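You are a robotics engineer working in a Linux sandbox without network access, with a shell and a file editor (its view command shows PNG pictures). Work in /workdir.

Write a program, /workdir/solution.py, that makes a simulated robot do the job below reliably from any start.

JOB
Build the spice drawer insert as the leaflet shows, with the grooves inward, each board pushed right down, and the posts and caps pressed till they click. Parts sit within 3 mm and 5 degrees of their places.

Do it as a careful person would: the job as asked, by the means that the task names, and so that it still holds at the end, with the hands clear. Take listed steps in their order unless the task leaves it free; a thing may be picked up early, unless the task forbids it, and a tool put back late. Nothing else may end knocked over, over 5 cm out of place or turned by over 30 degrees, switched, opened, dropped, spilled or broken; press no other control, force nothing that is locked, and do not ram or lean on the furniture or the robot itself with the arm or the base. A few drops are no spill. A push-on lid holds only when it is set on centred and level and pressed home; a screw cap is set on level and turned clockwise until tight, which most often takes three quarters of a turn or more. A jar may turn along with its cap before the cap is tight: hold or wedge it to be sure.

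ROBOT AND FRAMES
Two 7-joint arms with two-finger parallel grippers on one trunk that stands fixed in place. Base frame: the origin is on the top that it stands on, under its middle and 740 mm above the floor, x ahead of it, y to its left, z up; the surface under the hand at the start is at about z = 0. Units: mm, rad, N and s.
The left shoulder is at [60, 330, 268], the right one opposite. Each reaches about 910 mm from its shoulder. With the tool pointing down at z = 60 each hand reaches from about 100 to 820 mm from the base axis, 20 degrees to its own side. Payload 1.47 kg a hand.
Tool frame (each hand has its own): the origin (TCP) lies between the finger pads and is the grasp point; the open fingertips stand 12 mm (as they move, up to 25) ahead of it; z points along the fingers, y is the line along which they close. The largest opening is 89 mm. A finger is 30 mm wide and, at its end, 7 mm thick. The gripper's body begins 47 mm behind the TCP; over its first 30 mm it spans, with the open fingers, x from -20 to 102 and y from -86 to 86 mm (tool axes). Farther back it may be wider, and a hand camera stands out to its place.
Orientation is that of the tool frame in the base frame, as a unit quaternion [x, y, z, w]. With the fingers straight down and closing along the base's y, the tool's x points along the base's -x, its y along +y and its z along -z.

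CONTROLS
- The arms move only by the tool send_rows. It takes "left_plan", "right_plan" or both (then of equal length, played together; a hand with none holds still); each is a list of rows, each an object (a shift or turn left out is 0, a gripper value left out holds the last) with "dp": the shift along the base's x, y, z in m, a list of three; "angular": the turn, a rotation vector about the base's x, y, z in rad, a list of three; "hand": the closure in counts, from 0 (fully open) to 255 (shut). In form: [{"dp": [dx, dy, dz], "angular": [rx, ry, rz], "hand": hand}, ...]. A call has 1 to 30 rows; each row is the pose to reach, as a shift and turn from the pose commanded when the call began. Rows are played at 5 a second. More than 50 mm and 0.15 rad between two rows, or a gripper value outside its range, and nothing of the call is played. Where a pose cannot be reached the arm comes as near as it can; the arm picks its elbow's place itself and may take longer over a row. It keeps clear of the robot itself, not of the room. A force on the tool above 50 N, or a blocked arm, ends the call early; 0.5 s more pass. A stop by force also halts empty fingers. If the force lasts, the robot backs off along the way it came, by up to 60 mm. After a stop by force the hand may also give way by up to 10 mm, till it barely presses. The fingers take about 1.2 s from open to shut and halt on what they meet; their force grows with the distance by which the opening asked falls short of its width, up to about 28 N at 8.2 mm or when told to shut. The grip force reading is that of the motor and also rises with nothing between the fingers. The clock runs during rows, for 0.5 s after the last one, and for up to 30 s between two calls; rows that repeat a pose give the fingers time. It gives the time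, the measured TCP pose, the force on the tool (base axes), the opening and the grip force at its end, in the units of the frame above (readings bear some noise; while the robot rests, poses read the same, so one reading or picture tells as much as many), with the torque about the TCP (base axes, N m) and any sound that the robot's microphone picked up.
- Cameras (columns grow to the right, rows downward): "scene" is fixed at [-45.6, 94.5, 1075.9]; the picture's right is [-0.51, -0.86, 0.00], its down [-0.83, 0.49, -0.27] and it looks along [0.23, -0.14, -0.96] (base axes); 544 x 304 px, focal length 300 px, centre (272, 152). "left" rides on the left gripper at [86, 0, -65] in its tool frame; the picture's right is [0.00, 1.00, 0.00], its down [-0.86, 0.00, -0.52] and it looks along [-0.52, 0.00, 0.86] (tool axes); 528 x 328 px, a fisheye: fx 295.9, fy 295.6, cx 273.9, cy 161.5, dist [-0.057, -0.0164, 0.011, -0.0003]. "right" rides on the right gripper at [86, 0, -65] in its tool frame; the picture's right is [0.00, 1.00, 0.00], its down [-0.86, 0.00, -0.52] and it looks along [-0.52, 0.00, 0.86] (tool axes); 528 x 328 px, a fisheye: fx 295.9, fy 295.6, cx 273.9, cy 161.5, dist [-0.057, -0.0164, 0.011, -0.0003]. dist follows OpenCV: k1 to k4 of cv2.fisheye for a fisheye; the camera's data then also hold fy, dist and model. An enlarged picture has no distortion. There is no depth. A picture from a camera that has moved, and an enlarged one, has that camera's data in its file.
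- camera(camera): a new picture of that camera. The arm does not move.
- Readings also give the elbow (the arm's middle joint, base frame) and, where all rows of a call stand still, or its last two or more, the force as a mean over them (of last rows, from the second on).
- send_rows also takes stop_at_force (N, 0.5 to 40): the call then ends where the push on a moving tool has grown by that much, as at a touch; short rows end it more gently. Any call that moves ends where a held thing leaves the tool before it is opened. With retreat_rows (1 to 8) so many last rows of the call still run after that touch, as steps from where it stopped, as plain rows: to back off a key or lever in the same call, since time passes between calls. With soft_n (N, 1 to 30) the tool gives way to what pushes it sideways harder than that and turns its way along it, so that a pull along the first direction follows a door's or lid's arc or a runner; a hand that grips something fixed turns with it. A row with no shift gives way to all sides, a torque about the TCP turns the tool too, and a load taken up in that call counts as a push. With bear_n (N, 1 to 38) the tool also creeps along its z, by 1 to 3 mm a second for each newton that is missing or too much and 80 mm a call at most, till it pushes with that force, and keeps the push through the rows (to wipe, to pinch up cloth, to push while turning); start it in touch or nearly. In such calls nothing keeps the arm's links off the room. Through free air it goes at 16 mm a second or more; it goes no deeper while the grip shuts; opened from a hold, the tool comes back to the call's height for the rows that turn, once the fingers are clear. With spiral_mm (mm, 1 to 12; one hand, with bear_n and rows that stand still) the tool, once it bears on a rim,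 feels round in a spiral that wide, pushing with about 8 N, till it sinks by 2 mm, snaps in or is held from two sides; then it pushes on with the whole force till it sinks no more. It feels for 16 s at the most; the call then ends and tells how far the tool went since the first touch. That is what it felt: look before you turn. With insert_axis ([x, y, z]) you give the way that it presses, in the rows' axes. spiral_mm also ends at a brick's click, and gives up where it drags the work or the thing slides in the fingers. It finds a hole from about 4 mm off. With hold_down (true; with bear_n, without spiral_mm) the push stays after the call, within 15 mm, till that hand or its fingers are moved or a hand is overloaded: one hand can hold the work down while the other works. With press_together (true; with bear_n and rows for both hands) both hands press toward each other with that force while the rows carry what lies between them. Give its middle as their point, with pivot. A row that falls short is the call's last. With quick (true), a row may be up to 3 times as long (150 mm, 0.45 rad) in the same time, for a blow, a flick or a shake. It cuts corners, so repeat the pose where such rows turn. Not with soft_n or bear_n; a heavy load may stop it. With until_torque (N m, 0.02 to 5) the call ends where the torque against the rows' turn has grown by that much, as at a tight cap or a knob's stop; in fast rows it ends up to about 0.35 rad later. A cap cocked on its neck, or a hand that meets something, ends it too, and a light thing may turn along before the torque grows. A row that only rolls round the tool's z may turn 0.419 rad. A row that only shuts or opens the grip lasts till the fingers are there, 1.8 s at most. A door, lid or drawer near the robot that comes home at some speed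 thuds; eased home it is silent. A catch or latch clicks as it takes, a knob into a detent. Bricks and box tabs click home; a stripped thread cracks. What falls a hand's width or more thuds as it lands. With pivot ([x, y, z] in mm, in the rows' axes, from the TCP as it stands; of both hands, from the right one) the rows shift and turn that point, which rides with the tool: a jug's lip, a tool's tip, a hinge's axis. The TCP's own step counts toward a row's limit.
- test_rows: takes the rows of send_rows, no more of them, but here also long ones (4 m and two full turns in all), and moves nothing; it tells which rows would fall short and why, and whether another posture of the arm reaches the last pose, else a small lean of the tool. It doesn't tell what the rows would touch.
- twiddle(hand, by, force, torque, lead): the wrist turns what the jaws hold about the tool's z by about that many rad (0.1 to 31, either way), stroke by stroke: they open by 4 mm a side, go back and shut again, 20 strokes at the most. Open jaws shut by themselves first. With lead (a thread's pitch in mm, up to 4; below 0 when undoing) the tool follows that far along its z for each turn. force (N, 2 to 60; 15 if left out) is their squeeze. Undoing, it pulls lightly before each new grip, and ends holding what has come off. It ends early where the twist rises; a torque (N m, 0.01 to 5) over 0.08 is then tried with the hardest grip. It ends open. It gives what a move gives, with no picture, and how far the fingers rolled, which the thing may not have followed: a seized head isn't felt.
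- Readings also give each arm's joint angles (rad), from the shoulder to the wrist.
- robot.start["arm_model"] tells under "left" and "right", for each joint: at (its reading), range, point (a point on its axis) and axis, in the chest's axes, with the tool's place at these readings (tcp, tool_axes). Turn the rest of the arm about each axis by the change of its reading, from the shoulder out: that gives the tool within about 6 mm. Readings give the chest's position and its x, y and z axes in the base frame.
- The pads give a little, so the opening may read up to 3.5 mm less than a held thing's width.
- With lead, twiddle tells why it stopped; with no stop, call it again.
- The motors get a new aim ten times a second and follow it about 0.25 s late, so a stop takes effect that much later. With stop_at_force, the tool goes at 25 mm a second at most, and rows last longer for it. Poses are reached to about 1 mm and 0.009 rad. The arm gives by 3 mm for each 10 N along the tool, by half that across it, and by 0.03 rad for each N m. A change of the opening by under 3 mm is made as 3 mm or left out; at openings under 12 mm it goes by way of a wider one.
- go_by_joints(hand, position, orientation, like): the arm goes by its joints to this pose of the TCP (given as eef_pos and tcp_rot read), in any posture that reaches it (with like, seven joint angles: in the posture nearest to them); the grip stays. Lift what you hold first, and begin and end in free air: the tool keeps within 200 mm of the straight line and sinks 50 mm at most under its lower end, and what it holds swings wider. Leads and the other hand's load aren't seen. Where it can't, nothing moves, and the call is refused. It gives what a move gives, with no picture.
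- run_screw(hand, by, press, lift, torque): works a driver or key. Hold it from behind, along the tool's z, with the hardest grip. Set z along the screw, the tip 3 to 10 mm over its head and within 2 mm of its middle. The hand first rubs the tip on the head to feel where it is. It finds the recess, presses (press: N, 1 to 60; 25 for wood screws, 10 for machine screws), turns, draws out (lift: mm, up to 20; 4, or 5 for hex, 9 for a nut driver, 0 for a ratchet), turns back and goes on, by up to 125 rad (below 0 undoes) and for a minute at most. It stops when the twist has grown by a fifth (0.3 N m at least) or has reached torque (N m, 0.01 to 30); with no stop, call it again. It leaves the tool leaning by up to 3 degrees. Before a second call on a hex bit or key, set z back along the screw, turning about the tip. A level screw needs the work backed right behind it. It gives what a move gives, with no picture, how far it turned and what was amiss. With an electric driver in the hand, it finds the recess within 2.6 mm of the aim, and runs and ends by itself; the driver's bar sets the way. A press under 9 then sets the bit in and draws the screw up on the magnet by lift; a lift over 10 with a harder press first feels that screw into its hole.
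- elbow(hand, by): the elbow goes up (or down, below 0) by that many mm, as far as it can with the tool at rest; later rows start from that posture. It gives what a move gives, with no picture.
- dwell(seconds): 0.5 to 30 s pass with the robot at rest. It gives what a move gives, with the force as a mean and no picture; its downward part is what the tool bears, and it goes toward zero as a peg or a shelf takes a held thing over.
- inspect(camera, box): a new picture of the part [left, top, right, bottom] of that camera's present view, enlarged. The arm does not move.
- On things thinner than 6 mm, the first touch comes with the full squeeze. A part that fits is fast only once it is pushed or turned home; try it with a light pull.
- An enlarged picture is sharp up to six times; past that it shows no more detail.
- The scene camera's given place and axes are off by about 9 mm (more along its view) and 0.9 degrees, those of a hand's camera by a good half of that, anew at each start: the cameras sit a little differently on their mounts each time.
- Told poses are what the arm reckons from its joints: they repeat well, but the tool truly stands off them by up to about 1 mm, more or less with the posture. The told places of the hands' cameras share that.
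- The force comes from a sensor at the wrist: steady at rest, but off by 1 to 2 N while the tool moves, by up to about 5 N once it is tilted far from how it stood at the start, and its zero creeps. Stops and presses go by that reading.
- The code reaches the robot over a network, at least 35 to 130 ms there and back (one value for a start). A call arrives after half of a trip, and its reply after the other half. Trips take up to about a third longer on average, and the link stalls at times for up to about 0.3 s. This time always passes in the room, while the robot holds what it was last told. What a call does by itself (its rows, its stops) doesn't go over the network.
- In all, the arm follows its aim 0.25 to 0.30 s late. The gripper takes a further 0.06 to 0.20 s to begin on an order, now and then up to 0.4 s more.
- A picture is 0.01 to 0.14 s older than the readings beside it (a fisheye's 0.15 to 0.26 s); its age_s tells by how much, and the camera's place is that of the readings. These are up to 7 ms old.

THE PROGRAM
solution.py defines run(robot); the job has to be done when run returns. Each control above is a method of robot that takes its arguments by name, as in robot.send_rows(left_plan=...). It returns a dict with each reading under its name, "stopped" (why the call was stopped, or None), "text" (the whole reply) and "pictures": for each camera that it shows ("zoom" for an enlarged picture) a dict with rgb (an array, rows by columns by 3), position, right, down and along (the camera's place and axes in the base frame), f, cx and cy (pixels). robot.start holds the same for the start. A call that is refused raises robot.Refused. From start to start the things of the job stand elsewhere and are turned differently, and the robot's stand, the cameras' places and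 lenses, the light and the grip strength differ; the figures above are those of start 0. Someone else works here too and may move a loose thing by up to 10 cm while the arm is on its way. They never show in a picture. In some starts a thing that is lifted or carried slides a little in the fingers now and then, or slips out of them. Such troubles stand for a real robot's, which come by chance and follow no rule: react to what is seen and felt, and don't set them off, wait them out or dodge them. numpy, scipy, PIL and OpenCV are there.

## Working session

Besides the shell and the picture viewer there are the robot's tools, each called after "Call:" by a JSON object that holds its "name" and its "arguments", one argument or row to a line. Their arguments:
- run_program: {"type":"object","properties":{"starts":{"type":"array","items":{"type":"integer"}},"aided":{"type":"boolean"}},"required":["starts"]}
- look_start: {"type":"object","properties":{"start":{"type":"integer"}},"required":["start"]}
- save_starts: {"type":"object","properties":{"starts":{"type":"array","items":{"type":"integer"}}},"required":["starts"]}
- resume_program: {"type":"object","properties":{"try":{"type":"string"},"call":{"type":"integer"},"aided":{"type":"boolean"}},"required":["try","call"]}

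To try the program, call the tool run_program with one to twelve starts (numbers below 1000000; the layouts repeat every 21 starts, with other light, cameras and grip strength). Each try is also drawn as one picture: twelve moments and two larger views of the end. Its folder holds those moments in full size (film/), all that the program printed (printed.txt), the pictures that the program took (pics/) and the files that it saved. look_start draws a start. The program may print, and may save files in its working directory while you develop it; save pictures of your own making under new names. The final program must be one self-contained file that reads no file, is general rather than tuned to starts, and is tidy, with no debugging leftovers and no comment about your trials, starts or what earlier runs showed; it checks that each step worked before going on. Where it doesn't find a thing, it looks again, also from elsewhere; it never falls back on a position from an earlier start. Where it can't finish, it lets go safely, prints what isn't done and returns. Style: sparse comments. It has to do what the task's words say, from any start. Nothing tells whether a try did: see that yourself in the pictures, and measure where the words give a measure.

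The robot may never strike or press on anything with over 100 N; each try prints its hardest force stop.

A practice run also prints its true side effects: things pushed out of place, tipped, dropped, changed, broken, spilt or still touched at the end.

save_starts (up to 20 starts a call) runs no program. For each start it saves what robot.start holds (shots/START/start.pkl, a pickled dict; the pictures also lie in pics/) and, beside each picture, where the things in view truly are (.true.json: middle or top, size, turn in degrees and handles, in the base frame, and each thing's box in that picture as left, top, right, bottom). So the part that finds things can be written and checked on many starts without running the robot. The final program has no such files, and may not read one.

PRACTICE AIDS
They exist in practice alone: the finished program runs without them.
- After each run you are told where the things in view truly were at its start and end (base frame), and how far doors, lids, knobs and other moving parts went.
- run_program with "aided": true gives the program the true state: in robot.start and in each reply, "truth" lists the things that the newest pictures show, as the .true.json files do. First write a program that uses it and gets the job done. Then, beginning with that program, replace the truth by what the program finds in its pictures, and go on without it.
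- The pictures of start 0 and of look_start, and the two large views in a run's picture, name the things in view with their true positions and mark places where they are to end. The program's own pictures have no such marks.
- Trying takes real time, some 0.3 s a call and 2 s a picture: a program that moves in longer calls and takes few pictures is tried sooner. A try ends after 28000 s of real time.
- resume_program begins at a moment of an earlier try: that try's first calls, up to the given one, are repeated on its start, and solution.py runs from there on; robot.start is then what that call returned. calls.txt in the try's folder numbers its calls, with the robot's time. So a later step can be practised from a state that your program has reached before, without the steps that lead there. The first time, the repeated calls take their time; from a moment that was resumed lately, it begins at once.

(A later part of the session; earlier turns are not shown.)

```bash
cd /workdir; wc -l src/*.py; cat mk.sh lg.sh ar.sh rs.sh; ls runs | tail -5
```

```text
  201 src/a_core.py
  257 src/b_see.py
  197 src/c_parts.py
  175 src/d_arm.py
   81 src/e_room.py
  594 src/f_job.py
 1505 total
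#!/bin/bash
cd /workdir; cat src/[a-z]*.py $@ exp/devwrap.py > solution.py; python -m py_compile solution.py; wc -l solution.py
#!/bin/bash
# lg.sh run [grep -v pattern]
for d in /workdir/runs/$1*/; do echo "== $(basename $d)"; grep -E '^[0-9]+ [0-9]+s' $d/log.txt | grep -vE "${2:-XXXX}" | grep -v 'as far as the arm can: row 1$' | sed -E 's/array//g; s/ +/ /g' | cut -c1-200; done
#!/bin/bash
# ar.sh run pattern before after [count]: log lines around a pattern
./lg.sh $1 "${6:-XXXX}" | grep -m${5:-1} -B$3 -A$4 -E "$2" | sed -E 's/^([0-9]+) [0-9]+s /\1 /; s/\(\(/(/; s/\)\)/)/' | cut -c1-130
#!/bin/bash
# rs.sh rundir callno [extra.py]: build a solution that resumes at a checkpoint
cd /workdir; echo "RESUME='$(cat runs/$1/ck_$2.txt)'" > tmp/resume.py; ./mk.sh $3 tmp/resume.py
029_start5
029_start6
029_start7
029_start8
029_start9
```

```bash
cd /workdir; cat src/a_core.py src/c_parts.py
```

```text
"""Builds the spice drawer insert: posts, sides, dividers and caps, in the leaflet's order."""
import collections
import contextlib
import copy
import functools
import itertools

import cv2
import numpy as np
from scipy.ndimage import gaussian_filter1d
from scipy.spatial.transform import Rotation

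DOWN = np.diag([-1.0, 1.0, -1.0])
LENS = np.array([[0.0, -0.8561, -0.5168, 86.2], [1.0, 0.0, 0.0, 0.0],
                 [0.0, -0.5168, 0.8561, -64.6], [0.0, 0.0, 0.0, 1.0]])
MOUNT_PRIOR = (0.5, 0.5, 0.5, 0.25, 0.25, 0.25)
TIP = 25.3


class Trouble(Exception):
    """A step did not go as planned."""


class Short(Trouble):
    """An arm could not follow its path."""


class Lost(Trouble):
    """A part is not where it was last seen."""


# ---------------------------------------------------------------- geometry

def rot(axis, deg):
    return Rotation.from_euler(axis, deg, degrees=True).as_matrix()


def frame(p=(0, 0, 0), R=None):
    T = np.eye(4)
    T[:3, 3] = p
    if R is not None:
        T[:3, :3] = R
    return T


def flat(x, y, yaw=0.0, z=0.0):
    return frame((x, y, z), rot('z', yaw))


def inv(T):
    return frame(-T[:3, :3].T @ T[:3, 3], T[:3, :3].T)


def apply(T, P):
    return np.asarray(P, float) @ T[:3, :3].T + T[:3, 3]


def moved(T, dx=0.0, dy=0.0, dz=0.0):
    return frame((dx, dy, dz)) @ T


def at_height(T, z):
    return moved(T, dz=z - T[2, 3])


def twist(v):
    """Frame from a shift in mm and a rotation vector in mrad."""
    return frame(v[:3], Rotation.from_rotvec(np.asarray(v[3:6]) / 1000).as_matrix())


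def gap(A, B):
    """Shift and rotation vector that take A to B."""
    return B[:3, 3] - A[:3, 3], Rotation.from_matrix(B[:3, :3] @ A[:3, :3].T).as_rotvec()


def near(A, B, mm, deg):
    d, w = gap(A, B)
    return norm(d) <= mm and norm(w) <= np.radians(deg)


def blend(A, B, t):
    d, w = gap(A, B)
    return frame(A[:3, 3] + t * d, Rotation.from_rotvec(t * w).as_matrix() @ A[:3, :3])


def nudged(T, v):
    """T shifted by v[:3] and turned about its own origin by the rotation vector v[3:]."""
    return frame(T[:3, 3] + v[:3], Rotation.from_rotvec(v[3:]).as_matrix() @ T[:3, :3])


def fill(path, step, turn):
    """Poses along a path, after its first one, at most a step and a turn apart."""
    poses = []
    for A, B in zip(path, path[1:]):
        d, w = gap(A, B)
        n = int(np.ceil(max(norm(d) / step, norm(w) / turn) - 1e-6))
        poses += [blend(A, B, k / n) for k in range(1, n + 1)]
    return poses


def thinned(path, n):
    return [path[k] for k in np.unique(np.linspace(0, len(path) - 1, n).round().astype(int))]


def norm(v):
    return np.linalg.norm(v, axis=-1)


def wrap(deg, period=360.0):
    return (deg + period / 2) % period - period / 2


def yaw_of(T):
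    return np.degrees(np.arctan2(T[1, 0], T[0, 0]))


def wrist(yaw, lean=0.0):
    """Tool axes; a positive lean raises the camera's side."""
    return rot('z', yaw) @ rot('y', lean) @ DOWN


def wrist_angles(T):
    """Yaw and lean of a tool whose jaws close level."""
    yaw = np.degrees(np.arctan2(-T[0, 1], T[1, 1]))
    z = rot('z', -yaw) @ T[:3, 2]
    return yaw, np.degrees(np.arctan2(-z[0], -z[2]))


def eye_pose(eye, yaw, lean):
    R = wrist(yaw, lean)
    return frame(np.asarray(eye, float) - R @ LENS[:3, 3], R)


def view_pose(point, dist, yaw, lean, above=6.0):
    """Tool pose from which the point shows a little above the picture's middle."""
    R = wrist(yaw, lean)
    a = np.radians(above)
    return frame(np.asarray(point, float) - R @ apply(LENS, (0, -dist * np.sin(a), dist * np.cos(a))), R)


def within(T, P, a, b):
    q = apply(inv(T), P)
    return (np.abs(q[..., 0]) < a) & (np.abs(q[..., 1]) < b)


def box(lo, hi):
    lo, hi = np.array(lo, float), np.array(hi, float)
    return frame((lo + hi) / 2), np.abs(hi - lo) / 2


def posed(T, boxes):
    return [(T @ B, half) for B, half in boxes]


def skin(boxes, step):
    """Points on the faces of the boxes."""
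    points = []
    for T, half in boxes:
        P = np.stack(np.meshgrid(*(np.linspace(-h, h, int(2 * h / step) + 2) for h in half)), -1).reshape(-1, 3)
        points.append(apply(T, P[(np.abs(P) > half - 1e-6).any(1)]))
    return np.concatenate(points)


def hidden(eye, P, boxes, grow=0.0):
    """Which points lie behind one of the boxes as seen from the eye."""
    out = np.zeros(P.shape[:-1], bool)
    for T, half in boxes:
        o = (eye - T[:3, 3]) @ T[:3, :3]
        d = (P - eye) @ T[:3, :3]
        d = np.where(np.abs(d) < 1e-9, 1e-9, d)
        a, b = (-half - grow - o) / d, (half + grow - o) / d
        near, far = np.minimum(a, b).max(-1), np.maximum(a, b).min(-1)
        out |= (near < far) & (far > 0) & (near < 1)
    return out


def tip_reach(width):
    return float(np.interp(width, [0, 25, 47, 68, 89], [24.6, TIP, 23.6, 19.2, 12.3]))


def finger_boxes(width):
    tip, y, boxes = tip_reach(width), width / 2, []
    for s in (1, -1):
        boxes += [box((-16.5, s * y, tip - 42), (16.5, s * (y + 7), tip)),
                  box((-8, s * y, tip - 42), (8, s * (y + 13), tip - 11)),
                  box((-17, s * y, tip - 62), (17, s * (y + 19), tip - 36)),
                  box((-17, s * y, tip - 95), (17, s * min(y + 53, 87), tip - 58))]
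    return boxes


@functools.lru_cache
def hand_points(width):
    """Points on the fingers, the gripper, its camera and the wrist."""
    body = [box((-30, -56, -62), (30, 56, -35)), box((-41, -56, -152), (41, 56, -60)), box((-60, -25, -118), (-30, 25, -73)),
            box((38, -30, -125), (116, 30, -62)), box((60, -30, -62), (104, 30, -44))]
    return np.r_[skin(finger_boxes(width), 7), skin(body, 10), skin([box((-46, -46, -292), (46, 46, -150))], 16)]


RING = np.array([rot('z', a) @ ((76, 0, -247) + rot('y', b) @ (52, 0, 0)) for a in range(0, 360, 8) for b in range(0, 360, 20)])


# ---------------------------------------------------------------- the parts

LEVEL = (0, 1, 5)
SOCKETS = np.array([(135, 95), (-135, 95), (-135, -95), (135, -95)], float)
BASE_TOP = 12.0
BASE_BODY = [box((-150, -110, -BASE_TOP), (150, 110, 0))]

BASE_EDGES = Outline('bright').loop(rect(150, 110), 0, 5, trim=2).loop(rect(128, 88), 0.3, 5, -1, trim=2)
for corner in SOCKETS:
    BASE_EDGES.loop(rect(6.4, 6.4, *corner), 0, 2.2, -1, trim=2)

Grasp = collections.namedtuple('Grasp', 'cost pose width opening')


def spot_base(view):
    found = scan(view, 'pale', (-60, 700, -560, 200), 5.0, BASE_TOP, [rect(150, 110)], [rect(168, 128)], range(0, 180, 3), 100)
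    return found[0][1] if found and found[0][0] > 0.45 else None


def pinch(point, yaw, lean):
    """The tool pose that has the middle of the pads at the point."""
    R = wrist(yaw, lean)
    return frame(point - 12 * R[:, 2], R)


def low_pinch(x, yaw, lean, tip=TIP):
    """The tool pose that takes a low thing at x with the pads' ends, just clear of what it lies on."""
    R = wrist(yaw, lean)
    T = frame((x, 0, 0) - R @ (-9 * np.clip(lean / 30, -1, 1), 0, tip - 7), R)
    return moved(T, dz=1.5 - apply(T, (-16 * np.sign(lean), 0, tip))[2])


class Thing:
    def __init__(self, kind, pose, doubt=0):
        self.kind, self.pose, self.doubt = kind, pose, doubt


class Board:
    """A kind of board. Its frame lies in the middle of the top edge, with x along it and y out of the grooved face."""
    hands = dict(left=4, right=0)

    def __init__(self, name, length, thick, height, holds, grooves=(), slots=()):
        self.name, self.length, self.width, self.height, self.grooves = name, length, thick, height, grooves
        a, b = length / 2, thick / 2
        self.body = [box((-a, -b, -height), (a, b, 0))]
        self.rest = frame((0, 0, height))
        self.turns = [flat(0, 0, yaw) for yaw in ((0,) if grooves else (0, 180))]
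        self.grasps = [Grasp(cost + abs(lean) / 5, flat(0, 0, yaw) @ pinch((-x, 0, -10), 0, lean), thick, thick + 16)
                       for cost, x in holds for lean in (0, 15, -15, 30) for yaw in ((0, 180) if grooves else (0,))]
        self.map = 'bright' if grooves else 'timber'
        self.plain = Outline(self.map).loop(rect(a, b), 0, 4, trim=1, skip=(1, 3)).loop(rect(a, b), 0, 0.5, trim=1, skip=(0, 2))
        self.edges = Outline(self.map)
        ends = [-a] + [x + s * 4.2 for x in slots for s in (-1, 1)] + [a]
        for x0, x1 in zip(ends[::2], ends[1::2]):
            top = rect((x1 - x0) / 2, b, (x0 + x1) / 2)
            self.edges.loop(top, 0, 0.6, trim=1, skip=(0, 2)).loop(top, 0, 2.5, trim=1, skip=(1, 2, 3) if grooves else (1, 3))
        if grooves:
            ends = [-a] + [x + s * 4.2 for x in grooves for s in (-1, 1)] + [a]
            for x0, x1 in zip(ends[::2], ends[1::2]):
                self.edges.line((x0, b, 0), (x1, b, 0), (0, -1, 0), 2.5, 1)
            for x in grooves:
                self.edges.loop(rect(4.2, 1.5, x, b - 1.5), 0, 0.4, -1, trim=0.7, skip=(2,))
        self.held = copy.copy(self.edges)
        self.held.kind = 'colour'

    def spot(self, view, area, yaws, count):
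        a, b = self.length / 2, self.width / 2
        cores = [rect(a / 3, b, x) for x in (-a / 1.5, 0, a / 1.5)]
        rims = [rect(a, 1.5, 0, s * (b + 3)) for s in (1, -1)]
        rims += [rect(4, b, s * (a + x), 0) for s in (1, -1) for x in (5, 18)]
        line = grid((-a, a, 0, 1), 4.0, 0.0)
        return [(score, self, T) for score, T in scan(view, self.map, area, 2.0, self.height, cores, rims, yaws, 20, count)
                if score > (0.2 if self.grooves else 0.09) and view.mean('wood', apply(T, line)) > 0.3
                and (view.mean('redness', apply(T, line)) < 0.37) == bool(self.grooves)]

    def measure(self, view, T):
        """The pose of the upright board, turned so that its grooves fit, or None."""
        T, _ = fit([view], self.plain if self.grooves else self.edges, T, LEVEL, (4, 2, 1.2))
        if self.grooves:
            notches = 0.0
            for x, s in itertools.product(self.grooves, (1, -1)):
                notch = grid((x - 1.5, x + 1.6, s * 2.7 - 0.5, s * 2.7 + 0.6), 0.5, 0.0)
                before, at, after = (view.mean('bright', apply(T, notch + (dx, 0, 0))) for dx in (-9, 0, 9))
                notches += s * np.nan_to_num(before + after - 2 * at)
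            if abs(notches) < 0.5:
                return None
            T = T @ flat(0, 0, 0 if notches > 0 else 180)
        T, share = fit([view], self.edges, T, LEVEL, (2.5, 1.5, 1))
        return T if share > 0.6 else None


LONG_SIDE = Board('long side', 256, 8, 55, ((0, 0), (2, 25), (2, -40)), grooves=(-67.5, 0, 67.5))
SHORT_SIDE = Board('short side', 176, 8, 55, ((0, 12), (2, 35), (3, -20)), grooves=(-31.7, 31.7))
LONG_DIVIDER = Board('long divider', 266, 5, 50, ((0, 0), (2, 25)), slots=(-67.5, 0, 67.5))
SHORT_DIVIDER = Board('short divider', 186, 5, 50, ((0, 8), (2, 0)))
BOARDS = LONG_SIDE, SHORT_SIDE, LONG_DIVIDER, SHORT_DIVIDER


def spot_boards(view, area, base):
    """The upright boards within the area, other than those on the base."""
    P = grid(area, 2.0, 52.0)
    image = view.sample(view['timber'], view.px(P))
    image = cv2.morphologyEx(cv2.GaussianBlur(image, (0, 0), 0.7), cv2.MORPH_TOPHAT, np.ones((6, 6)))
    weight = cv2.erode(view.shows(P).astype(np.uint8), np.ones((7, 7))) * view.sample(view['wood'], view.px(P))
    weight *= ~within(base, P, 165, 125)
    slope = (cv2.Scharr(image, -1, 1, 0) + 1j * cv2.Scharr(image, -1, 0, 1)) * weight
    yaw = np.degrees(np.angle((slope ** 2).sum())) / 2 + 90
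    found = []
    for _, kind, T in sorted((c for kind in BOARDS for c in kind.spot(view, area, yaw + np.arange(-2, 3), 6)), key=lambda c: -c[0]):
        offsets = [apply(inv(other.pose), T[:3, 3]) for other in found]
        if not within(base, T[:3, 3], 155, 115) and not any(abs(x) < 170 and abs(y) < 22 for x, y, _ in offsets):
            T = kind.measure(view, T)
            if T is not None:
                found.append(Thing(kind, T))
    return found


class Small:
    """A post or a cap in one of its attitudes. Its frame lies under its middle, on what it rests on."""
    hands, rest = dict(left=3, right=0), np.eye(4)

    def spot(self, view, area, floor=0.0, count=6, res=2.0, yaws=None):
        found = scan(view, self.map, area, res, floor + self.top, self.cores, self.rims, yaws or self.yaws, self.apart, count)
        return [(score, at_height(T, floor)) for score, T in found if score > self.least]

    def corners(self, T, grow):
        return apply(T, skin([(B, half + grow) for B, half in self.body], 100))


class Standing(Small):
    """A post on its tenon."""
    name, map, width, top, apart, least = 'post', 'metal', 22, 67, 25, 0.45
    body = [box((-11, -11, 11), (11, 11, 67)), box((-6, -6, 0), (6, 6, 11)), box((-4, -4, 67), (4, 4, 75))]
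    cores = [rect(4, 4)] + [rect(2.5, 2.5, x, y) for x in (8, -8) for y in (8, -8)]
    rims = [rect(2, 13, x, 0) for x in (16, -16)] + [rect(13, 2, 0, y) for y in (16, -16)]
    yaws, rim, give = range(0, 90, 10), 11, 8
    turns = [flat(0, 0, yaw) for yaw in range(0, 360, 90)]
    grasps = [Grasp(abs(lean) / 12, pinch((0, 0, 50), 0, lean), 22, 38) for lean in (0, 15, -15, 30, -30, 45)]
    edges = Outline('steel')
    for x, y in rect(7.85, 7.85):
        edges.loop(rect(2.9, 2.9, x, y), 67, 0.5, trim=1)

    def measure(self, view, T):
        T, _ = fit([view], self.edges, T, LEVEL, (2.5, 1.5, 1), posed(T, self.body[2:]))
        Q, share = fit([view], self.edges, T, (0, 1, 2, 5), (1, 1), posed(T, self.body[2:]))
        return None if share < 0.6 else Q if near(T, Q, 4, 3) else T


class Lying(Small):
    """A post on its side, with x toward its stud."""
    name, map, width, top, apart, least = 'post', 'metal', 22, 20, 30, 0.6
    body = [box((-26, -11, 0), (29, 11, 22)), box((-37, -6, 5), (37, 6, 17))]
    cores = [rect(14, 10, x) for x in (-14, 14)]
    rims = [rect(30, 3, 0, y) for y in (22, -22)] + [rect(3, 14, x, 0) for x in (47, -47)]
    yaws = range(0, 180, 10)
    turns, hands = [np.eye(4)], dict(left=0.5, right=0)
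    upright = frame((11, 0, 37), rot('y', -90))
    grasps = [Grasp(cost + extra, low_pinch(12, yaw, lean), 22, opening) for extra, opening in ((0, 42), (2, 32))
              for cost, yaw, lean in ((0, 180, -30), (1, 180, -22), (3, 180, -14), (1, 0, 52), (2, 0, 60), (2, 0, 45))]
    grasps += [Grasp(abs(lean) / 12 + extra, low_pinch(0, yaw, lean), 22, opening) for extra, opening in ((1, 42), (3, 32))
               for yaw, lean in ((0, 0), (180, 0), (0, 25), (180, 25), (180, 50), (180, 60), (0, -15), (0, -30))]
    grasps += [Grasp(6 + abs(lean) / 12, low_pinch(0, yaw, lean, tip_reach(75)), 75, 87)
               for yaw in (90, -90) for lean in (0, 15, -15, 30, -30, -36, 45, 55, 62)]
    edges = Outline('steel').loop(rect(5.5, 5.6, -31.5), 16.8, 0.5, trim=1, skip=(1,))
    for y in (7.85, -7.85):
        edges.loop(rect(27.4, 2.9, 1.5, y), 22, 0.5, trim=1, skip=(0, 2))
        edges.line((-25, np.sign(y) * 10.75, 22), (28, np.sign(y) * 10.75, 22), (0, -np.sign(y), 0), 2.5)

    def spot(self, view, *args):
        tenon = grid((-36, -29.9, -5, 5.1), 1.0, 14.0)
        return [(score, max((T, T @ flat(0, 0, 180)), key=lambda Q: np.nan_to_num(view.mean('steel', apply(Q, tenon)))))
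                for score, T in super().spot(view, *args)]

    def measure(self, view, T):
        rails = [box((-24.5, -9, 0), (27.5, 9, 20))]
        fits = [fit([view], self.edges, Q, LEVEL, (4, 2.5, 1.5, 0.8, 0.6), posed(Q, rails)) for Q in (T, T @ flat(0, 0, 180))]
        (_, worse), (T, share) = sorted(fits, key=lambda f: f[1])
        return T if share > max(0.6, worse + 0.08) else None


class Cap(Small):
    name, map, width, top, apart, least = 'cap', 'black', 27, 11, 25, 0.5
    body = [box((-13, -13, 0), (13, 13, 15))]
    cores, rims, yaws, rim, give = [disc(11)], [disc(22)], (0,), 8, 3
    turns = [flat(0, 0, yaw) for yaw in range(0, 360, 15)]
    grasps = [Grasp(abs(lean) / 12 + extra, low_pinch(0, 0, lean), 27, opening)
              for extra, opening in ((0, 43), (2, 35)) for lean in (0, 15, -15, 30, -30, 45)]
    shape = np.concatenate([np.c_[disc(r, 48), np.full(48, z)] for r, z in ((13.5, 0), (13.5, 11), (10.5, 15))])

    def measure(self, view, T):
        T, share = fit([view], silhouette('shade', self.shape, apply(inv(T), view.eye)), T, (0, 1), (4, 2.5, 1.5, 0.8))
        return T if share > 0.6 else None


STANDING, LYING, CAP = Standing(), Lying(), Cap()
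```

```bash
cd /workdir; cat src/b_see.py
```

```text
# ---------------------------------------------------------------- pictures

class Camera:
    """What is learnt about a hand camera: how it sits on its mount and how it shows the table's colour."""

    def __init__(self):
        self.mount = np.zeros(6)
        self.table = None


class View:
    """A hand camera's picture, with the tool pose that it was taken from."""

    def __init__(self, pic, camera, width):
        self.rgb = np.asarray(pic['rgb'], np.float32)
        u, _, v = np.linalg.svd(np.array([pic['right'], pic['down'], pic['along']], float).T)
        self.told = frame(pic['position'], u @ v)
        self.tool = self.told @ inv(LENS)
        self.dist = pic.get('dist') if pic.get('model') == 'fisheye' else None
        self.f = np.array([pic['f'], pic.get('fy') or pic['f']], float)
        self.c = np.array([pic['cx'], pic['cy']], float) - (0.0 if self.dist is None else 0.45)
        self.size = np.array(self.rgb.shape[1::-1])
        self.blockers = posed(self.tool, finger_boxes(width))
        self.camera, self.maps = camera, {}
        if camera.table is None:
            camera.table = self.table_colour()

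    @property
    def cam(self):
        return self.told @ twist(self.camera.mount)

    @property
    def eye(self):
        return self.cam[:3, 3]

    def px(self, P, cam=None):
        cam = self.cam if cam is None else cam
        q = (np.asarray(P, float) - cam[:3, 3]) @ cam[:3, :3]
        if self.dist is None:
            return self.c + self.f * q[..., :2] / np.maximum(q[..., 2:], 1e-3)
        r = np.maximum(np.hypot(q[..., 0], q[..., 1]), 1e-9)
        a = np.minimum(np.arctan2(r, q[..., 2]), 1.5)
        k, a2 = self.dist, a * a
        a = a * (1 + a2 * (k[0] + a2 * (k[1] + a2 * (k[2] + a2 * k[3]))))
        return self.c + self.f * q[..., :2] * (a / r)[..., None]

    def inside(self, uv, margin=1.0):
        ok = ((uv >= margin) & (uv <= self.size - 1 - margin)).all(-1)
        return ok if self.dist is None else ok & (norm(uv - self.c) < 285 - margin)

    def shows(self, P, margin=1.0, grow=2.0):
        P = np.asarray(P, float)
        return self.inside(self.px(P), margin) & ~hidden(self.eye, P, self.blockers, grow)

    def sample(self, image, uv):
        shape = uv.shape[:-1]
        uv = uv.reshape(-1, 2).astype(np.float32)
        n = len(uv)
        uv = np.concatenate([uv, np.zeros((1024 - n % 1024, 2), np.float32)]).reshape(-1, 1024, 2)
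        out = cv2.remap(image, uv, None, cv2.INTER_LINEAR, borderMode=cv2.BORDER_REPLICATE)
        return out.reshape((-1,) + image.shape[2:])[:n].reshape(shape + image.shape[2:])

    def mean(self, kind, P):
        """The mean of a map over those of the points that show."""
        P = np.asarray(P, float).reshape(-1, 3)
        P = P[self.shows(P)]
        return float(self.sample(self[kind], self.px(P)).mean()) if len(P) else np.nan

    def table_colour(self):
        P = grid((0, 600, -700, 380), 8.0, 0.0)
        c = np.log(self.sample(cv2.blur(self.rgb, (3, 3)), self.px(P))[self.shows(P)] + 2)
        c = c[c[:, 1] > np.percentile(c[:, 1], 25)]
        red = c[:, 0] - c[:, 1]
        return np.exp(np.median(c[np.abs(red - np.percentile(red, 15)) < 0.06], 0)).astype(np.float32)

    def __getitem__(self, kind):
        """A map of the picture, with the colours taken relative to the table's."""
        if not self.maps:
            rel = (self.rgb + 2) / self.camera.table
            r, g, b = np.log(cv2.GaussianBlur(rel, (0, 0), 0.7 if self.dist is not None else 1.5)).transpose(2, 0, 1)
            wood, grey = ramp(r - b, 0.14, 0.32), ramp((r + b) / 2 - g, 0.05, 0.14)
            table = (1 - wood) * (1 - grey)
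            level = np.median(g[table > 0.8]) if (table > 0.8).mean() > 0.05 else 0.0
            dark, redness = ramp(level - g, 0.35, 0.7), r - g - 0.2 * (g - level)
            r, g, b = (rel / np.exp(level)).transpose(2, 0, 1)
            self.maps = dict(wood=wood, table=table, metal=grey * (1 - wood) * (1 - dark), black=grey * (1 - wood) * dark,
                             bright=0.55 * r + 0.35 * g + 0.1 * b, timber=r - 0.75 * b, steel=3 * (b - 0.85 * g),
                             shade=-(r + g + b) / 3, pale=wood * (1 - dark), redness=redness, colour=np.dstack([r, g, b]))
        return np.ascontiguousarray(self.maps[kind], np.float32)


def ramp(x, lo, hi):
    return np.clip((x - lo) / (hi - lo), 0, 1)


def grid(area, res, z):
    x, y = np.meshgrid(np.arange(area[0], area[1], res), np.arange(area[2], area[3], res))
    return np.stack([x, y, np.full_like(x, z)], -1)


def around(T, r):
    return T[0, 3] - r, T[0, 3] + r, T[1, 3] - r, T[1, 3] + r


def rect(a, b, x=0.0, y=0.0):
    return np.array([(x - a, y - b), (x + a, y - b), (x + a, y + b), (x - a, y + b)], float)


def disc(r, n=24):
    a = np.arange(n) * 2 * np.pi / n
    return r * np.c_[np.cos(a), np.sin(a)]


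def stencil(polygons, yaw, res, half):
    size = 2 * half + 1
    fine = np.zeros((4 * size, 4 * size), np.uint8)
    for p in polygons:
        uv = 4 * (p @ rot('z', yaw)[:2, :2].T / res + half) + 1.5
        cv2.fillPoly(fine, [np.round(16 * uv).astype(np.int32)], 255, shift=4)
    return cv2.resize(fine, (size, size), interpolation=cv2.INTER_AREA).astype(np.float32) / 255


def match(image, seen, P, cores, rims, yaws, apart, count=1):
    """Places on a level grid where the image is high within all cores and low in all rims, as (score, pose)."""
    res = P[0, 1, 0] - P[0, 0, 0]
    half = int(max(norm(p).max() for p in cores + rims) / res) + 1
    seen = seen.astype(np.float32)
    best, turn = np.full(seen.shape, -1.0), np.zeros(seen.shape)

    def mean(kernel, unseen):
        weight = cv2.filter2D(seen, -1, kernel / kernel.sum(), borderType=cv2.BORDER_CONSTANT)
        total = cv2.filter2D(image * seen, -1, kernel / kernel.sum(), borderType=cv2.BORDER_CONSTANT)
        return np.where(weight > 0.5, total / np.maximum(weight, 0.5), unseen)

    for yaw in yaws:
        outside = 1 - stencil(cores, yaw, res, half)
        score = (np.min([mean(stencil([p], yaw, res, half), -9) for p in cores], 0)
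                 - np.max([mean(stencil([p], yaw, res, half) * outside, 9) for p in rims], 0))
        turn, best = np.where(score > best, yaw, turn), np.maximum(score, best)
    found = []
    for _ in range(count):
        k = np.unravel_index(best.argmax(), best.shape)
        if best[k] > 0:
            found.append((float(best[k]), flat(P[k][0], P[k][1], turn[k], P[k][2])))
        best[norm(P[..., :2] - P[k][:2]) < apart] = -1
    return found


def scan(view, kind, area, res, z, *args):
    P = grid(area, res, z)
    return match(view.sample(view[kind], view.px(P)), view.shows(P), P, *args)


class Outline:
    """Points on a thing's edges, with the edge's direction and the side on which the picture is higher."""

    def __init__(self, kind):
        self.kind = kind
        self.P, self.along, self.high = np.zeros((3, 0, 3))

    def line(self, a, b, high, step, trim=0.0):
        a, b = np.array(a, float), np.array(b, float)
        length = norm(b - a)
        n = max(1, round((length - 2 * trim) / step))
        t = trim + (np.arange(n) + 0.5) * (length - 2 * trim) / n
        along = np.tile((b - a) / length, (n, 1))
        self.P = np.r_[self.P, a + t[:, None] * along]
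        self.along, self.high = np.r_[self.along, along], np.r_[self.high, np.tile(high, (n, 1))]
        return self

    def loop(self, polygon, z, step, sign=1, trim=0.0, skip=()):
        """The edges of a level, anticlockwise polygon; the picture is higher inside it if the sign is positive."""
        for k, (a, b) in enumerate(zip(polygon, np.roll(polygon, -1, 0))):
            if k not in skip:
                self.line((*a, z), (*b, z), sign * np.array([a[1] - b[1], b[0] - a[0], 0]) / norm(b - a), step, trim)
        return self


def silhouette(kind, corners, eye):
    """The outline of a convex body as seen from the eye; the picture is higher inside it."""
    middle = corners.mean(0)
    axes = np.linalg.svd((middle - eye)[None])[2]
    q = (corners - eye) @ axes.T
    rim = corners[cv2.convexHull((q[:, 1:] / q[:, :1]).astype(np.float32), returnPoints=False)[:, 0]]
    outline = Outline(kind)
    for a, b in zip(rim, np.roll(rim, -1, 0)):
        n = np.cross(b - a, a - eye)
        outline.line(a, b, n * np.sign(n @ (middle - a)) / norm(n), 1.5)
    return outline


def find_edges(view, outline, T, reach, blockers=()):
    """Looks for each edge point within reach (mm) of its expected place.

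    Gives the points tried, which of them were found, where in the picture, the normals there and pixels per mm.
    """
    P = apply(T, outline.P)
    uv = view.px(P)
    tried = np.flatnonzero(view.shows(P, 4, 1.0) & ~hidden(view.eye, P, blockers, 0.8))
    P, uv = P[tried], uv[tried]
    t = view.px(P + 0.1 * outline.along[tried] @ T[:3, :3].T) - uv
    t /= norm(t)[:, None] + 1e-9
    n = np.c_[-t[:, 1], t[:, 0]]
    scale = ((view.px(P + 0.1 * outline.high[tried] @ T[:3, :3].T) - uv) * n).sum(1) / 0.1
    n, scale = n * np.sign(scale)[:, None], np.abs(scale)
    radius = np.clip(reach * scale, 1.5, 45)
    s = np.arange(-radius.max(initial=2) - 4, radius.max(initial=2) + 4, 0.5)
    xy = uv[:, None, None] + s[:, None, None] * n[:, None, None] + np.arange(-2.0, 3)[:, None] * t[:, None, None]
    slope = 2 * gaussian_filter1d(view.sample(view[outline.kind], xy).mean(2), 2 if view.dist is not None else 3, 1, order=1)
    slope = norm(slope) if outline.kind == 'colour' else slope
    peak = (slope >= np.roll(slope, 1, 1)) & (slope >= np.roll(slope, -1, 1)) & (np.abs(s) <= radius[:, None])
    k = (peak * np.sqrt(np.maximum(slope, 0)) * (1 - 0.5 * (s / radius[:, None]) ** 2)).argmax(1).clip(1, len(s) - 2)
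    i = np.arange(len(k))
    a, b, c = slope[i, k - 1], slope[i, k], slope[i, k + 1]
    at = uv + n * (s[k] + 0.25 * np.clip((a - c) / np.minimum(a - 2 * b + c, -1e-9), -1, 1))[:, None]
    return tried, peak[i, k] & (b > 0.012) & view.inside(at, 2), at, n, scale


def fit(views, outline, T, free, reaches, blockers=(), camera=None):
    """Moves a thing (and the mount of a camera, if given) until its edges meet those in the pictures.

    The free motions are indices into its own shift and turn. Gives the pose and the share of edge points that agree.
    """
    free, share = list(free), 0.0
    for reach in reaches:
        seen = [(view, *find_edges(view, outline, T, reach, blockers)) for view in views]
        if sum(ok.sum() for _, _, ok, *_ in seen) < 8:
            return T, 0.0

        def placed(x):
            v = np.zeros(6)
            v[free] = x[:len(free)]
            return T @ twist(v)

        def misses(x):
            out, Q = [], apply(placed(x), outline.P)
            for view, tried, ok, at, n, scale in seen:
                cam = view.told @ twist(x[-6:]) if camera else view.cam
                miss = ((view.px(Q[tried[ok]], cam) - at[ok]) * n[ok]).sum(1)
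                out.append(miss / np.maximum(0.25 * reach * scale[ok], 0.4))
            return np.concatenate(out)

        x = np.r_[np.zeros(len(free)), camera.mount if camera else []]
        prior = np.r_[np.where(np.array(free) < 3, 0.5 / reach, 0.007), MOUNT_PRIOR if camera else []] ** 2
        miss = misses(x)
        J = np.stack([(misses(x + step) - miss) / 0.01 for step in 0.01 * np.eye(len(x))], 1)
        for k in range(8):
            Jw = J / (1 + (miss / max(1, 4 - k)) ** 2)[:, None]
            x = x - np.linalg.solve(Jw.T @ J + np.diag(prior), Jw.T @ miss + prior * x)
            miss = misses(x)
        T = placed(x)
        if camera:
            camera.mount = x[-6:]
        share = (np.abs(miss) < 2).sum() / sum(len(tried) for _, tried, *_ in seen)
    return T, share
```

```bash
cd /workdir; cat src/d_arm.py src/e_room.py
```

```text
# ---------------------------------------------------------------- arms

class Arm:
    """One arm: keeps track of the commanded pose and turns paths into rows."""

    def __init__(self, robot, name):
        self.robot, self.name = robot, name
        self.side = 1 if name == 'left' else -1
        self.shoulder = np.add(robot.start['chest position'], robot.start['arm_model'][name]['point'][0])
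        self.camera = Camera()
        self.offset, self.looks = np.zeros(6), 0
        self.tare = np.zeros(3)
        self.load, self.parked, self.clicked = None, False, False
        self.read(robot.start)
        self.aim = self.pose

    def read(self, reply):
        key = self.name + '_'
        self.reading = frame(reply[key + 'eef_pos'], Rotation.from_quat(reply[key + 'tcp_rot']).as_matrix())
        self.pose = nudged(self.reading, self.offset)
        self.force = np.array(reply[key + 'ft_force'], float) - self.tare
        self.torque = np.array(reply[key + 'wrist_torque'], float)
        self.width = float(reply[key + 'grip_width'])
        self.joints = np.array(reply[key + 'joint angles'], float)
        self.elbow = np.array(reply[key + 'elbow'], float)
        self.clicked |= 'snap' in reply['text']
        self.resting = False

    def rows(self, poses, hand=None):
        rows = []
        for T in poses:
            d, w = gap(self.aim, T)
            rows.append({'dp': (d / 1000).tolist(), 'angular': w.tolist()})
            if hand is not None:
                rows[-1]['hand'] = round(float(np.clip((88.7 - hand) / 0.3495, 0, 255)))
        return {self.name + '_plan': rows}

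    def send(self, poses, hand=None, **options):
        """Plays one call; returns whether it ended at a touch that was asked for."""
        try:
            reply = self.robot.send_rows(**self.rows(poses, hand), **options)
        except self.robot.Refused as why:
            raise Trouble(f'a move was refused: {why}') from None
        self.read(reply)
        stop = reply['stopped'] or ''
        short = 'out of reach' in reply['text']
        self.aim = self.pose if stop or short or 'bear_n' in options else poses[-1]
        if self.load and ('left the tool' in stop or self.width < self.load.kind.width / 3):
            name, self.load = self.load.kind.name, None
            raise Lost(f'a {name} slipped out of the fingers')
        if 'left the tool' in stop:
            return self.follow(poses[-1:], 14, hand=hand)
        if short:
            raise Short(f'the {self.name} arm fell short')
        if stop and 'as much as was asked' not in stop:
            raise Trouble(stop)
        return bool(stop)

    def follow(self, path, step=36.0, turn=0.14, hand=None, **options):
        """Moves along straight lines through the poses; True where a touch ended it."""
        poses = fill([self.aim] + list(path), step, turn) or [self.aim]
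        for chunk in np.array_split(np.arange(len(poses)), -(-len(poses) // 22)):
            if self.send([poses[k] for k in chunk], hand, **options):
                return True
        d, w = gap(self.aim, self.pose)
        if norm(self.force) < 3:
            self.aim = blend(self.aim, self.pose, 1.0 if norm(d) > 2.5 or norm(w) > 0.02 else 0.25)
        return False

    def reaches(self, path, hand=None):
        """True if the arm can follow the path, False if it cannot take its last pose at all, else None."""
        try:
            text = self.robot.test_rows(**self.rows(path, hand))['text']
        except self.robot.Refused:
            return None
        return True if 'every row is in reach' in text else False if 'no clear posture' in text else None

    def points(self, T, opening):
        """Points on the hand and on the ring where the forearm may end: on the shoulder's side, unless the tool leans far."""
        inward = np.cross(np.cross((0, 0, 1), apply(T, (0, 0, -247)) - self.shoulder), T[:3, 2]) @ T[:3, :3]
        ring = RING[(RING[:, :2] @ inward[:2] > -10 * norm(inward)) | (RING @ T[2, :3] < 247 * -T[2, 2] - 75)]
        return apply(T, np.r_[hand_points(round(opening)), ring])

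    def rise(self, height):
        with contextlib.suppress(Short):
            self.follow([moved(self.aim, dz=height)], 14)

    def open_to(self, width):
        self.send([self.aim], hand=width)

    def shut(self):
        self.send([self.aim], hand=-1)

    def jump(self, T, like):
        """Goes by the joints to a pose in free air, in the posture nearest to the given one."""
        try:
            reply = self.robot.go_by_joints(hand=self.name, position=T[:3, 3].tolist(), like=list(like),
                                            orientation=Rotation.from_matrix(T[:3, :3]).as_quat().tolist())
        except self.robot.Refused:
            return False
        self.read(reply)
        self.aim = self.pose
        return not reply['stopped']

    def rest(self):
        if not self.resting:
            self.read(self.robot.dwell(seconds=0.5))
            self.resting = True

    def look(self):
        """A picture at rest; it also ties the arm's readings to the frame in which the cameras are told."""
        self.rest()
        view = View(self.robot.camera(camera=self.name)['pictures'][self.name], self.camera, self.width)
        self.looks += 1
        change = (np.concatenate(gap(self.reading, view.tool)) - self.offset) / min(self.looks, 6)
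        self.offset = self.offset + change
        self.pose, self.aim = view.tool, nudged(self.aim, change)
        return view

    def zoom(self, view, P, margin=8):
        """An enlarged picture of the part of the view that holds the points, or None."""
        uv = view.px(P)
        uv = uv[view.inside(uv, -margin)]
        if not len(uv):
            return None
        half = min(max(np.ptp(uv, axis=0).max() / 2 + margin, 36), 160)
        mid = np.clip((uv.min(0) + uv.max(0)) / 2, half, view.size - 1 - half)
        reply = self.robot.inspect(camera=self.name, box=[int(v) for v in (*(mid - half), *(mid + half))])
        return View(reply['pictures']['zoom'], self.camera, self.width)

    def bearing(self, T):
        """How far the wrist is turned from where the camera faces the shoulder, which is the end of its range."""
        x, y = T[:2, 3] - self.shoulder[:2]
        return (wrist_angles(T)[0] - np.degrees(np.arctan2(y, x))) % 360

    def swing(self, A, B, delay=0.0):
        """Poses from A to B that keep off the arm's column and turn the wrist the way that its range allows.

        The delay is the share of the way, at each end, on which the tool doesn't turn.
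        """
        (yaw0, lean0), (yaw1, lean1) = wrist_angles(A), wrist_angles(B)
        (x0, y0), (x1, y1) = A[:2, 3] - self.shoulder[:2], B[:2, 3] - self.shoulder[:2]
        turn = self.bearing(B) - self.bearing(A) + wrap(np.degrees(np.arctan2(y1, x1) - np.arctan2(y0, x0)))
        n = int(max(max(abs(turn), abs(lean1 - lean0)) / 7 / (1 - 2 * delay), norm(B[:3, 3] - A[:3, 3]) / 30)) + 1
        poses = []
        for t in np.arange(1, n) / n:
            s = np.clip((t - delay) / (1 - 2 * delay), 0, 1)
            T = frame(blend(A, B, t)[:3, 3], wrist(yaw0 + s * turn, lean0 + s * (lean1 - lean0)))
            poses.append(self.outward(T, min(250, self.radius(A) + 10 * n * t, self.radius(B) + 10 * n * (1 - t))))
        return [A] + poses + [B]

    def radius(self, T):
        """How far the nearer of fingertips and wrist is from the column."""
        return norm(apply(T, ((0, 0, TIP), (0, 0, -247)))[:, :2] - self.shoulder[:2]).min()

    def outward(self, T, radius):
        out = apply(T, (0, 0, -100))[:2] - self.shoulder[:2]
        return moved(T, *(out / norm(out) * max(0, radius - self.radius(T))))

    def strain(self, T):
        """A cost for how awkward the pose is; infinite where it is plainly out of reach."""
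        out = apply(T, (0, 0, -247)) - self.shoulder
        twisted = abs(self.bearing(T) - 180)
        if norm(out) > 725 or norm(out[:2]) < 130 or twisted > 168:
            return np.inf
        return 0.5 * (twisted / 90) ** 3 + max(0, norm(out) - 620) / 25 + max(0, 260 - norm(out[:2])) / 40

    def wound(self):
        return bool((np.abs(self.joints[:5:2]) > (2.4, 1.75, 1.75)).any())

    def lift_elbow(self):
        if self.elbow[2] < 400:
            self.read(self.robot.elbow(hand=self.name, by=300))


# ---------------------------------------------------------------- room to move

ROOM = (-320, 960, -1000, 800)
TABLE = (-70, 650, -770, 405)
POLE, WALL, TALL = (-15, 0), -790.0, 900.0
MARGINS = (2, 6, 12)


def floor_map(views, kind, P):
    """The highest value that any of the views shows at each point, and which points show at all."""
    values = np.array([np.where(view.shows(P, 3), view.sample(view[kind], view.px(P)), -1) for view in views]).max(0)
    return np.maximum(values, 0).astype(np.float32), values >= 0


def spot_leaflet(views, base):
    """The frame in the middle of the foot of the leaflet's stand, with x pointing behind it, or None."""
    T = None
    for res, yaws in ((6.0, np.arange(-60, 61, 4)), (3.0, np.arange(-3, 3.5, 0.75))):
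        P = grid((0, 800, -800, 440) if T is None else around(T, 260), res, 2.0)
        table, seen = floor_map(views, 'table', P)
        seen &= ~within(base, P, 156, 116) & (np.abs(P[..., 0] - 300) < 350)
        cores = [rect(res, 70, res, y) for y in (-140, 0, 140)] + [rect(25, 200, 25)]
        rims = [rect(1.5 * res, 210, -1.5 * res)] + [rect(20, res, 20, s * (210 + res)) for s in (1, -1)]
        found = match(1 - table, seen, P, cores, rims, yaws + (0 if T is None else yaw_of(T)), 50)
        if not found:
            return T
        T = found[0][1]
    return T


def ground_heights(arms, views=(), base=None):
    """Heights of the wall, the robot's feet and, as far as the views show them, the racks and the leaflet's stand."""
    P = grid(ROOM, 2.0, 0.0)
    heights = np.zeros(P.shape[:2], np.float32)
    if views:
        Q = grid(TABLE, 4.0, 5.0) + (1, 1, 0)
        racks = (floor_map(views, 'table', Q)[0] < 0.5) & (floor_map(views, 'wood', Q)[0] > 0.5) & ~within(base, Q, 156, 116)
        racks = cv2.morphologyEx(racks.repeat(2, 0).repeat(2, 1).astype(np.uint8), cv2.MORPH_OPEN, np.ones((3, 3)))
        heights[(TABLE[2] - ROOM[2]) // 2:, (TABLE[0] - ROOM[0]) // 2:][:racks.shape[0], :racks.shape[1]] = 20 * racks
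        leaflet = spot_leaflet(views, base)
        if leaflet is not None:
            under = within(leaflet @ frame((97, 0, 0)), P, 99, 214)
            heights[under] = np.clip(12 + 1.75 * apply(inv(leaflet), P[under])[:, 0], 10, 268)
    for arm in arms:
        heights[norm(P[..., :2] - arm.shoulder[:2]) < 63] = 180
    heights[norm(P[..., :2] - POLE) < 52] = 90
    heights[(norm(P[..., :2] - POLE) < 24) | (P[..., 1] < WALL)] = TALL
    return heights


class Relief:
    """The heights of all that stands on the table, widened by each of the margins."""

    def __init__(self, ground, boxes):
        tops = np.zeros_like(ground)
        for P in sorted((skin([b], 1000) for b in boxes), key=lambda P: P[:, 2].max()):
            hull = cv2.convexHull(np.round(8 * (P[:, :2] - ROOM[::2])).astype(np.int32))
            cv2.fillConvexPoly(tops, hull, P[:, 2].max(), shift=4)
        heights = np.maximum(ground, tops)
        self.maps = {m: cv2.dilate(heights, cv2.getStructuringElement(cv2.MORPH_ELLIPSE, (m + 1, m + 1))) for m in MARGINS}

    def depth(self, P, margin):
        """How far the points would have to rise to be clear."""
        heights = self.maps[margin]
        k = np.clip(np.round((P[:, :2] - ROOM[::2]) / 2).astype(int), 0, np.array(heights.shape[::-1]) - 1)
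        return float((heights[k[:, 1], k[:, 0]] - P[:, 2]).max())

    def crowding(self, P):
        """A cost for how tight the place of the points is; infinite where they don't fit."""
        return next((cost for margin, cost in zip(MARGINS[::-1], (0, 0.5, 3)) if self.depth(P, margin) < -0.5), np.inf)

    def over(self, poses, points):
        """The poses, raised so that the points of each pass over all that lies between, or None."""
        depths = np.array([[self.depth(P, margin) for margin in (12, 2)] for P in points])
        depths[:2] *= depths[:2] < (np.inf, 300)
        z = [T[2, 3] for T in poses] + np.maximum(np.where(depths[:, 0] < 300, *depths.T) + 15, 0)
        z = np.maximum(z, np.maximum(np.r_[z[1:], 0], np.r_[0, z[:-1]]) - 10)
        z = np.minimum(np.maximum.accumulate(z), np.maximum.accumulate(z[::-1])[::-1])
        return [at_height(T, height) for T, height in zip(poses, z)] + poses[-1:] if z.max() < 480 else None
```

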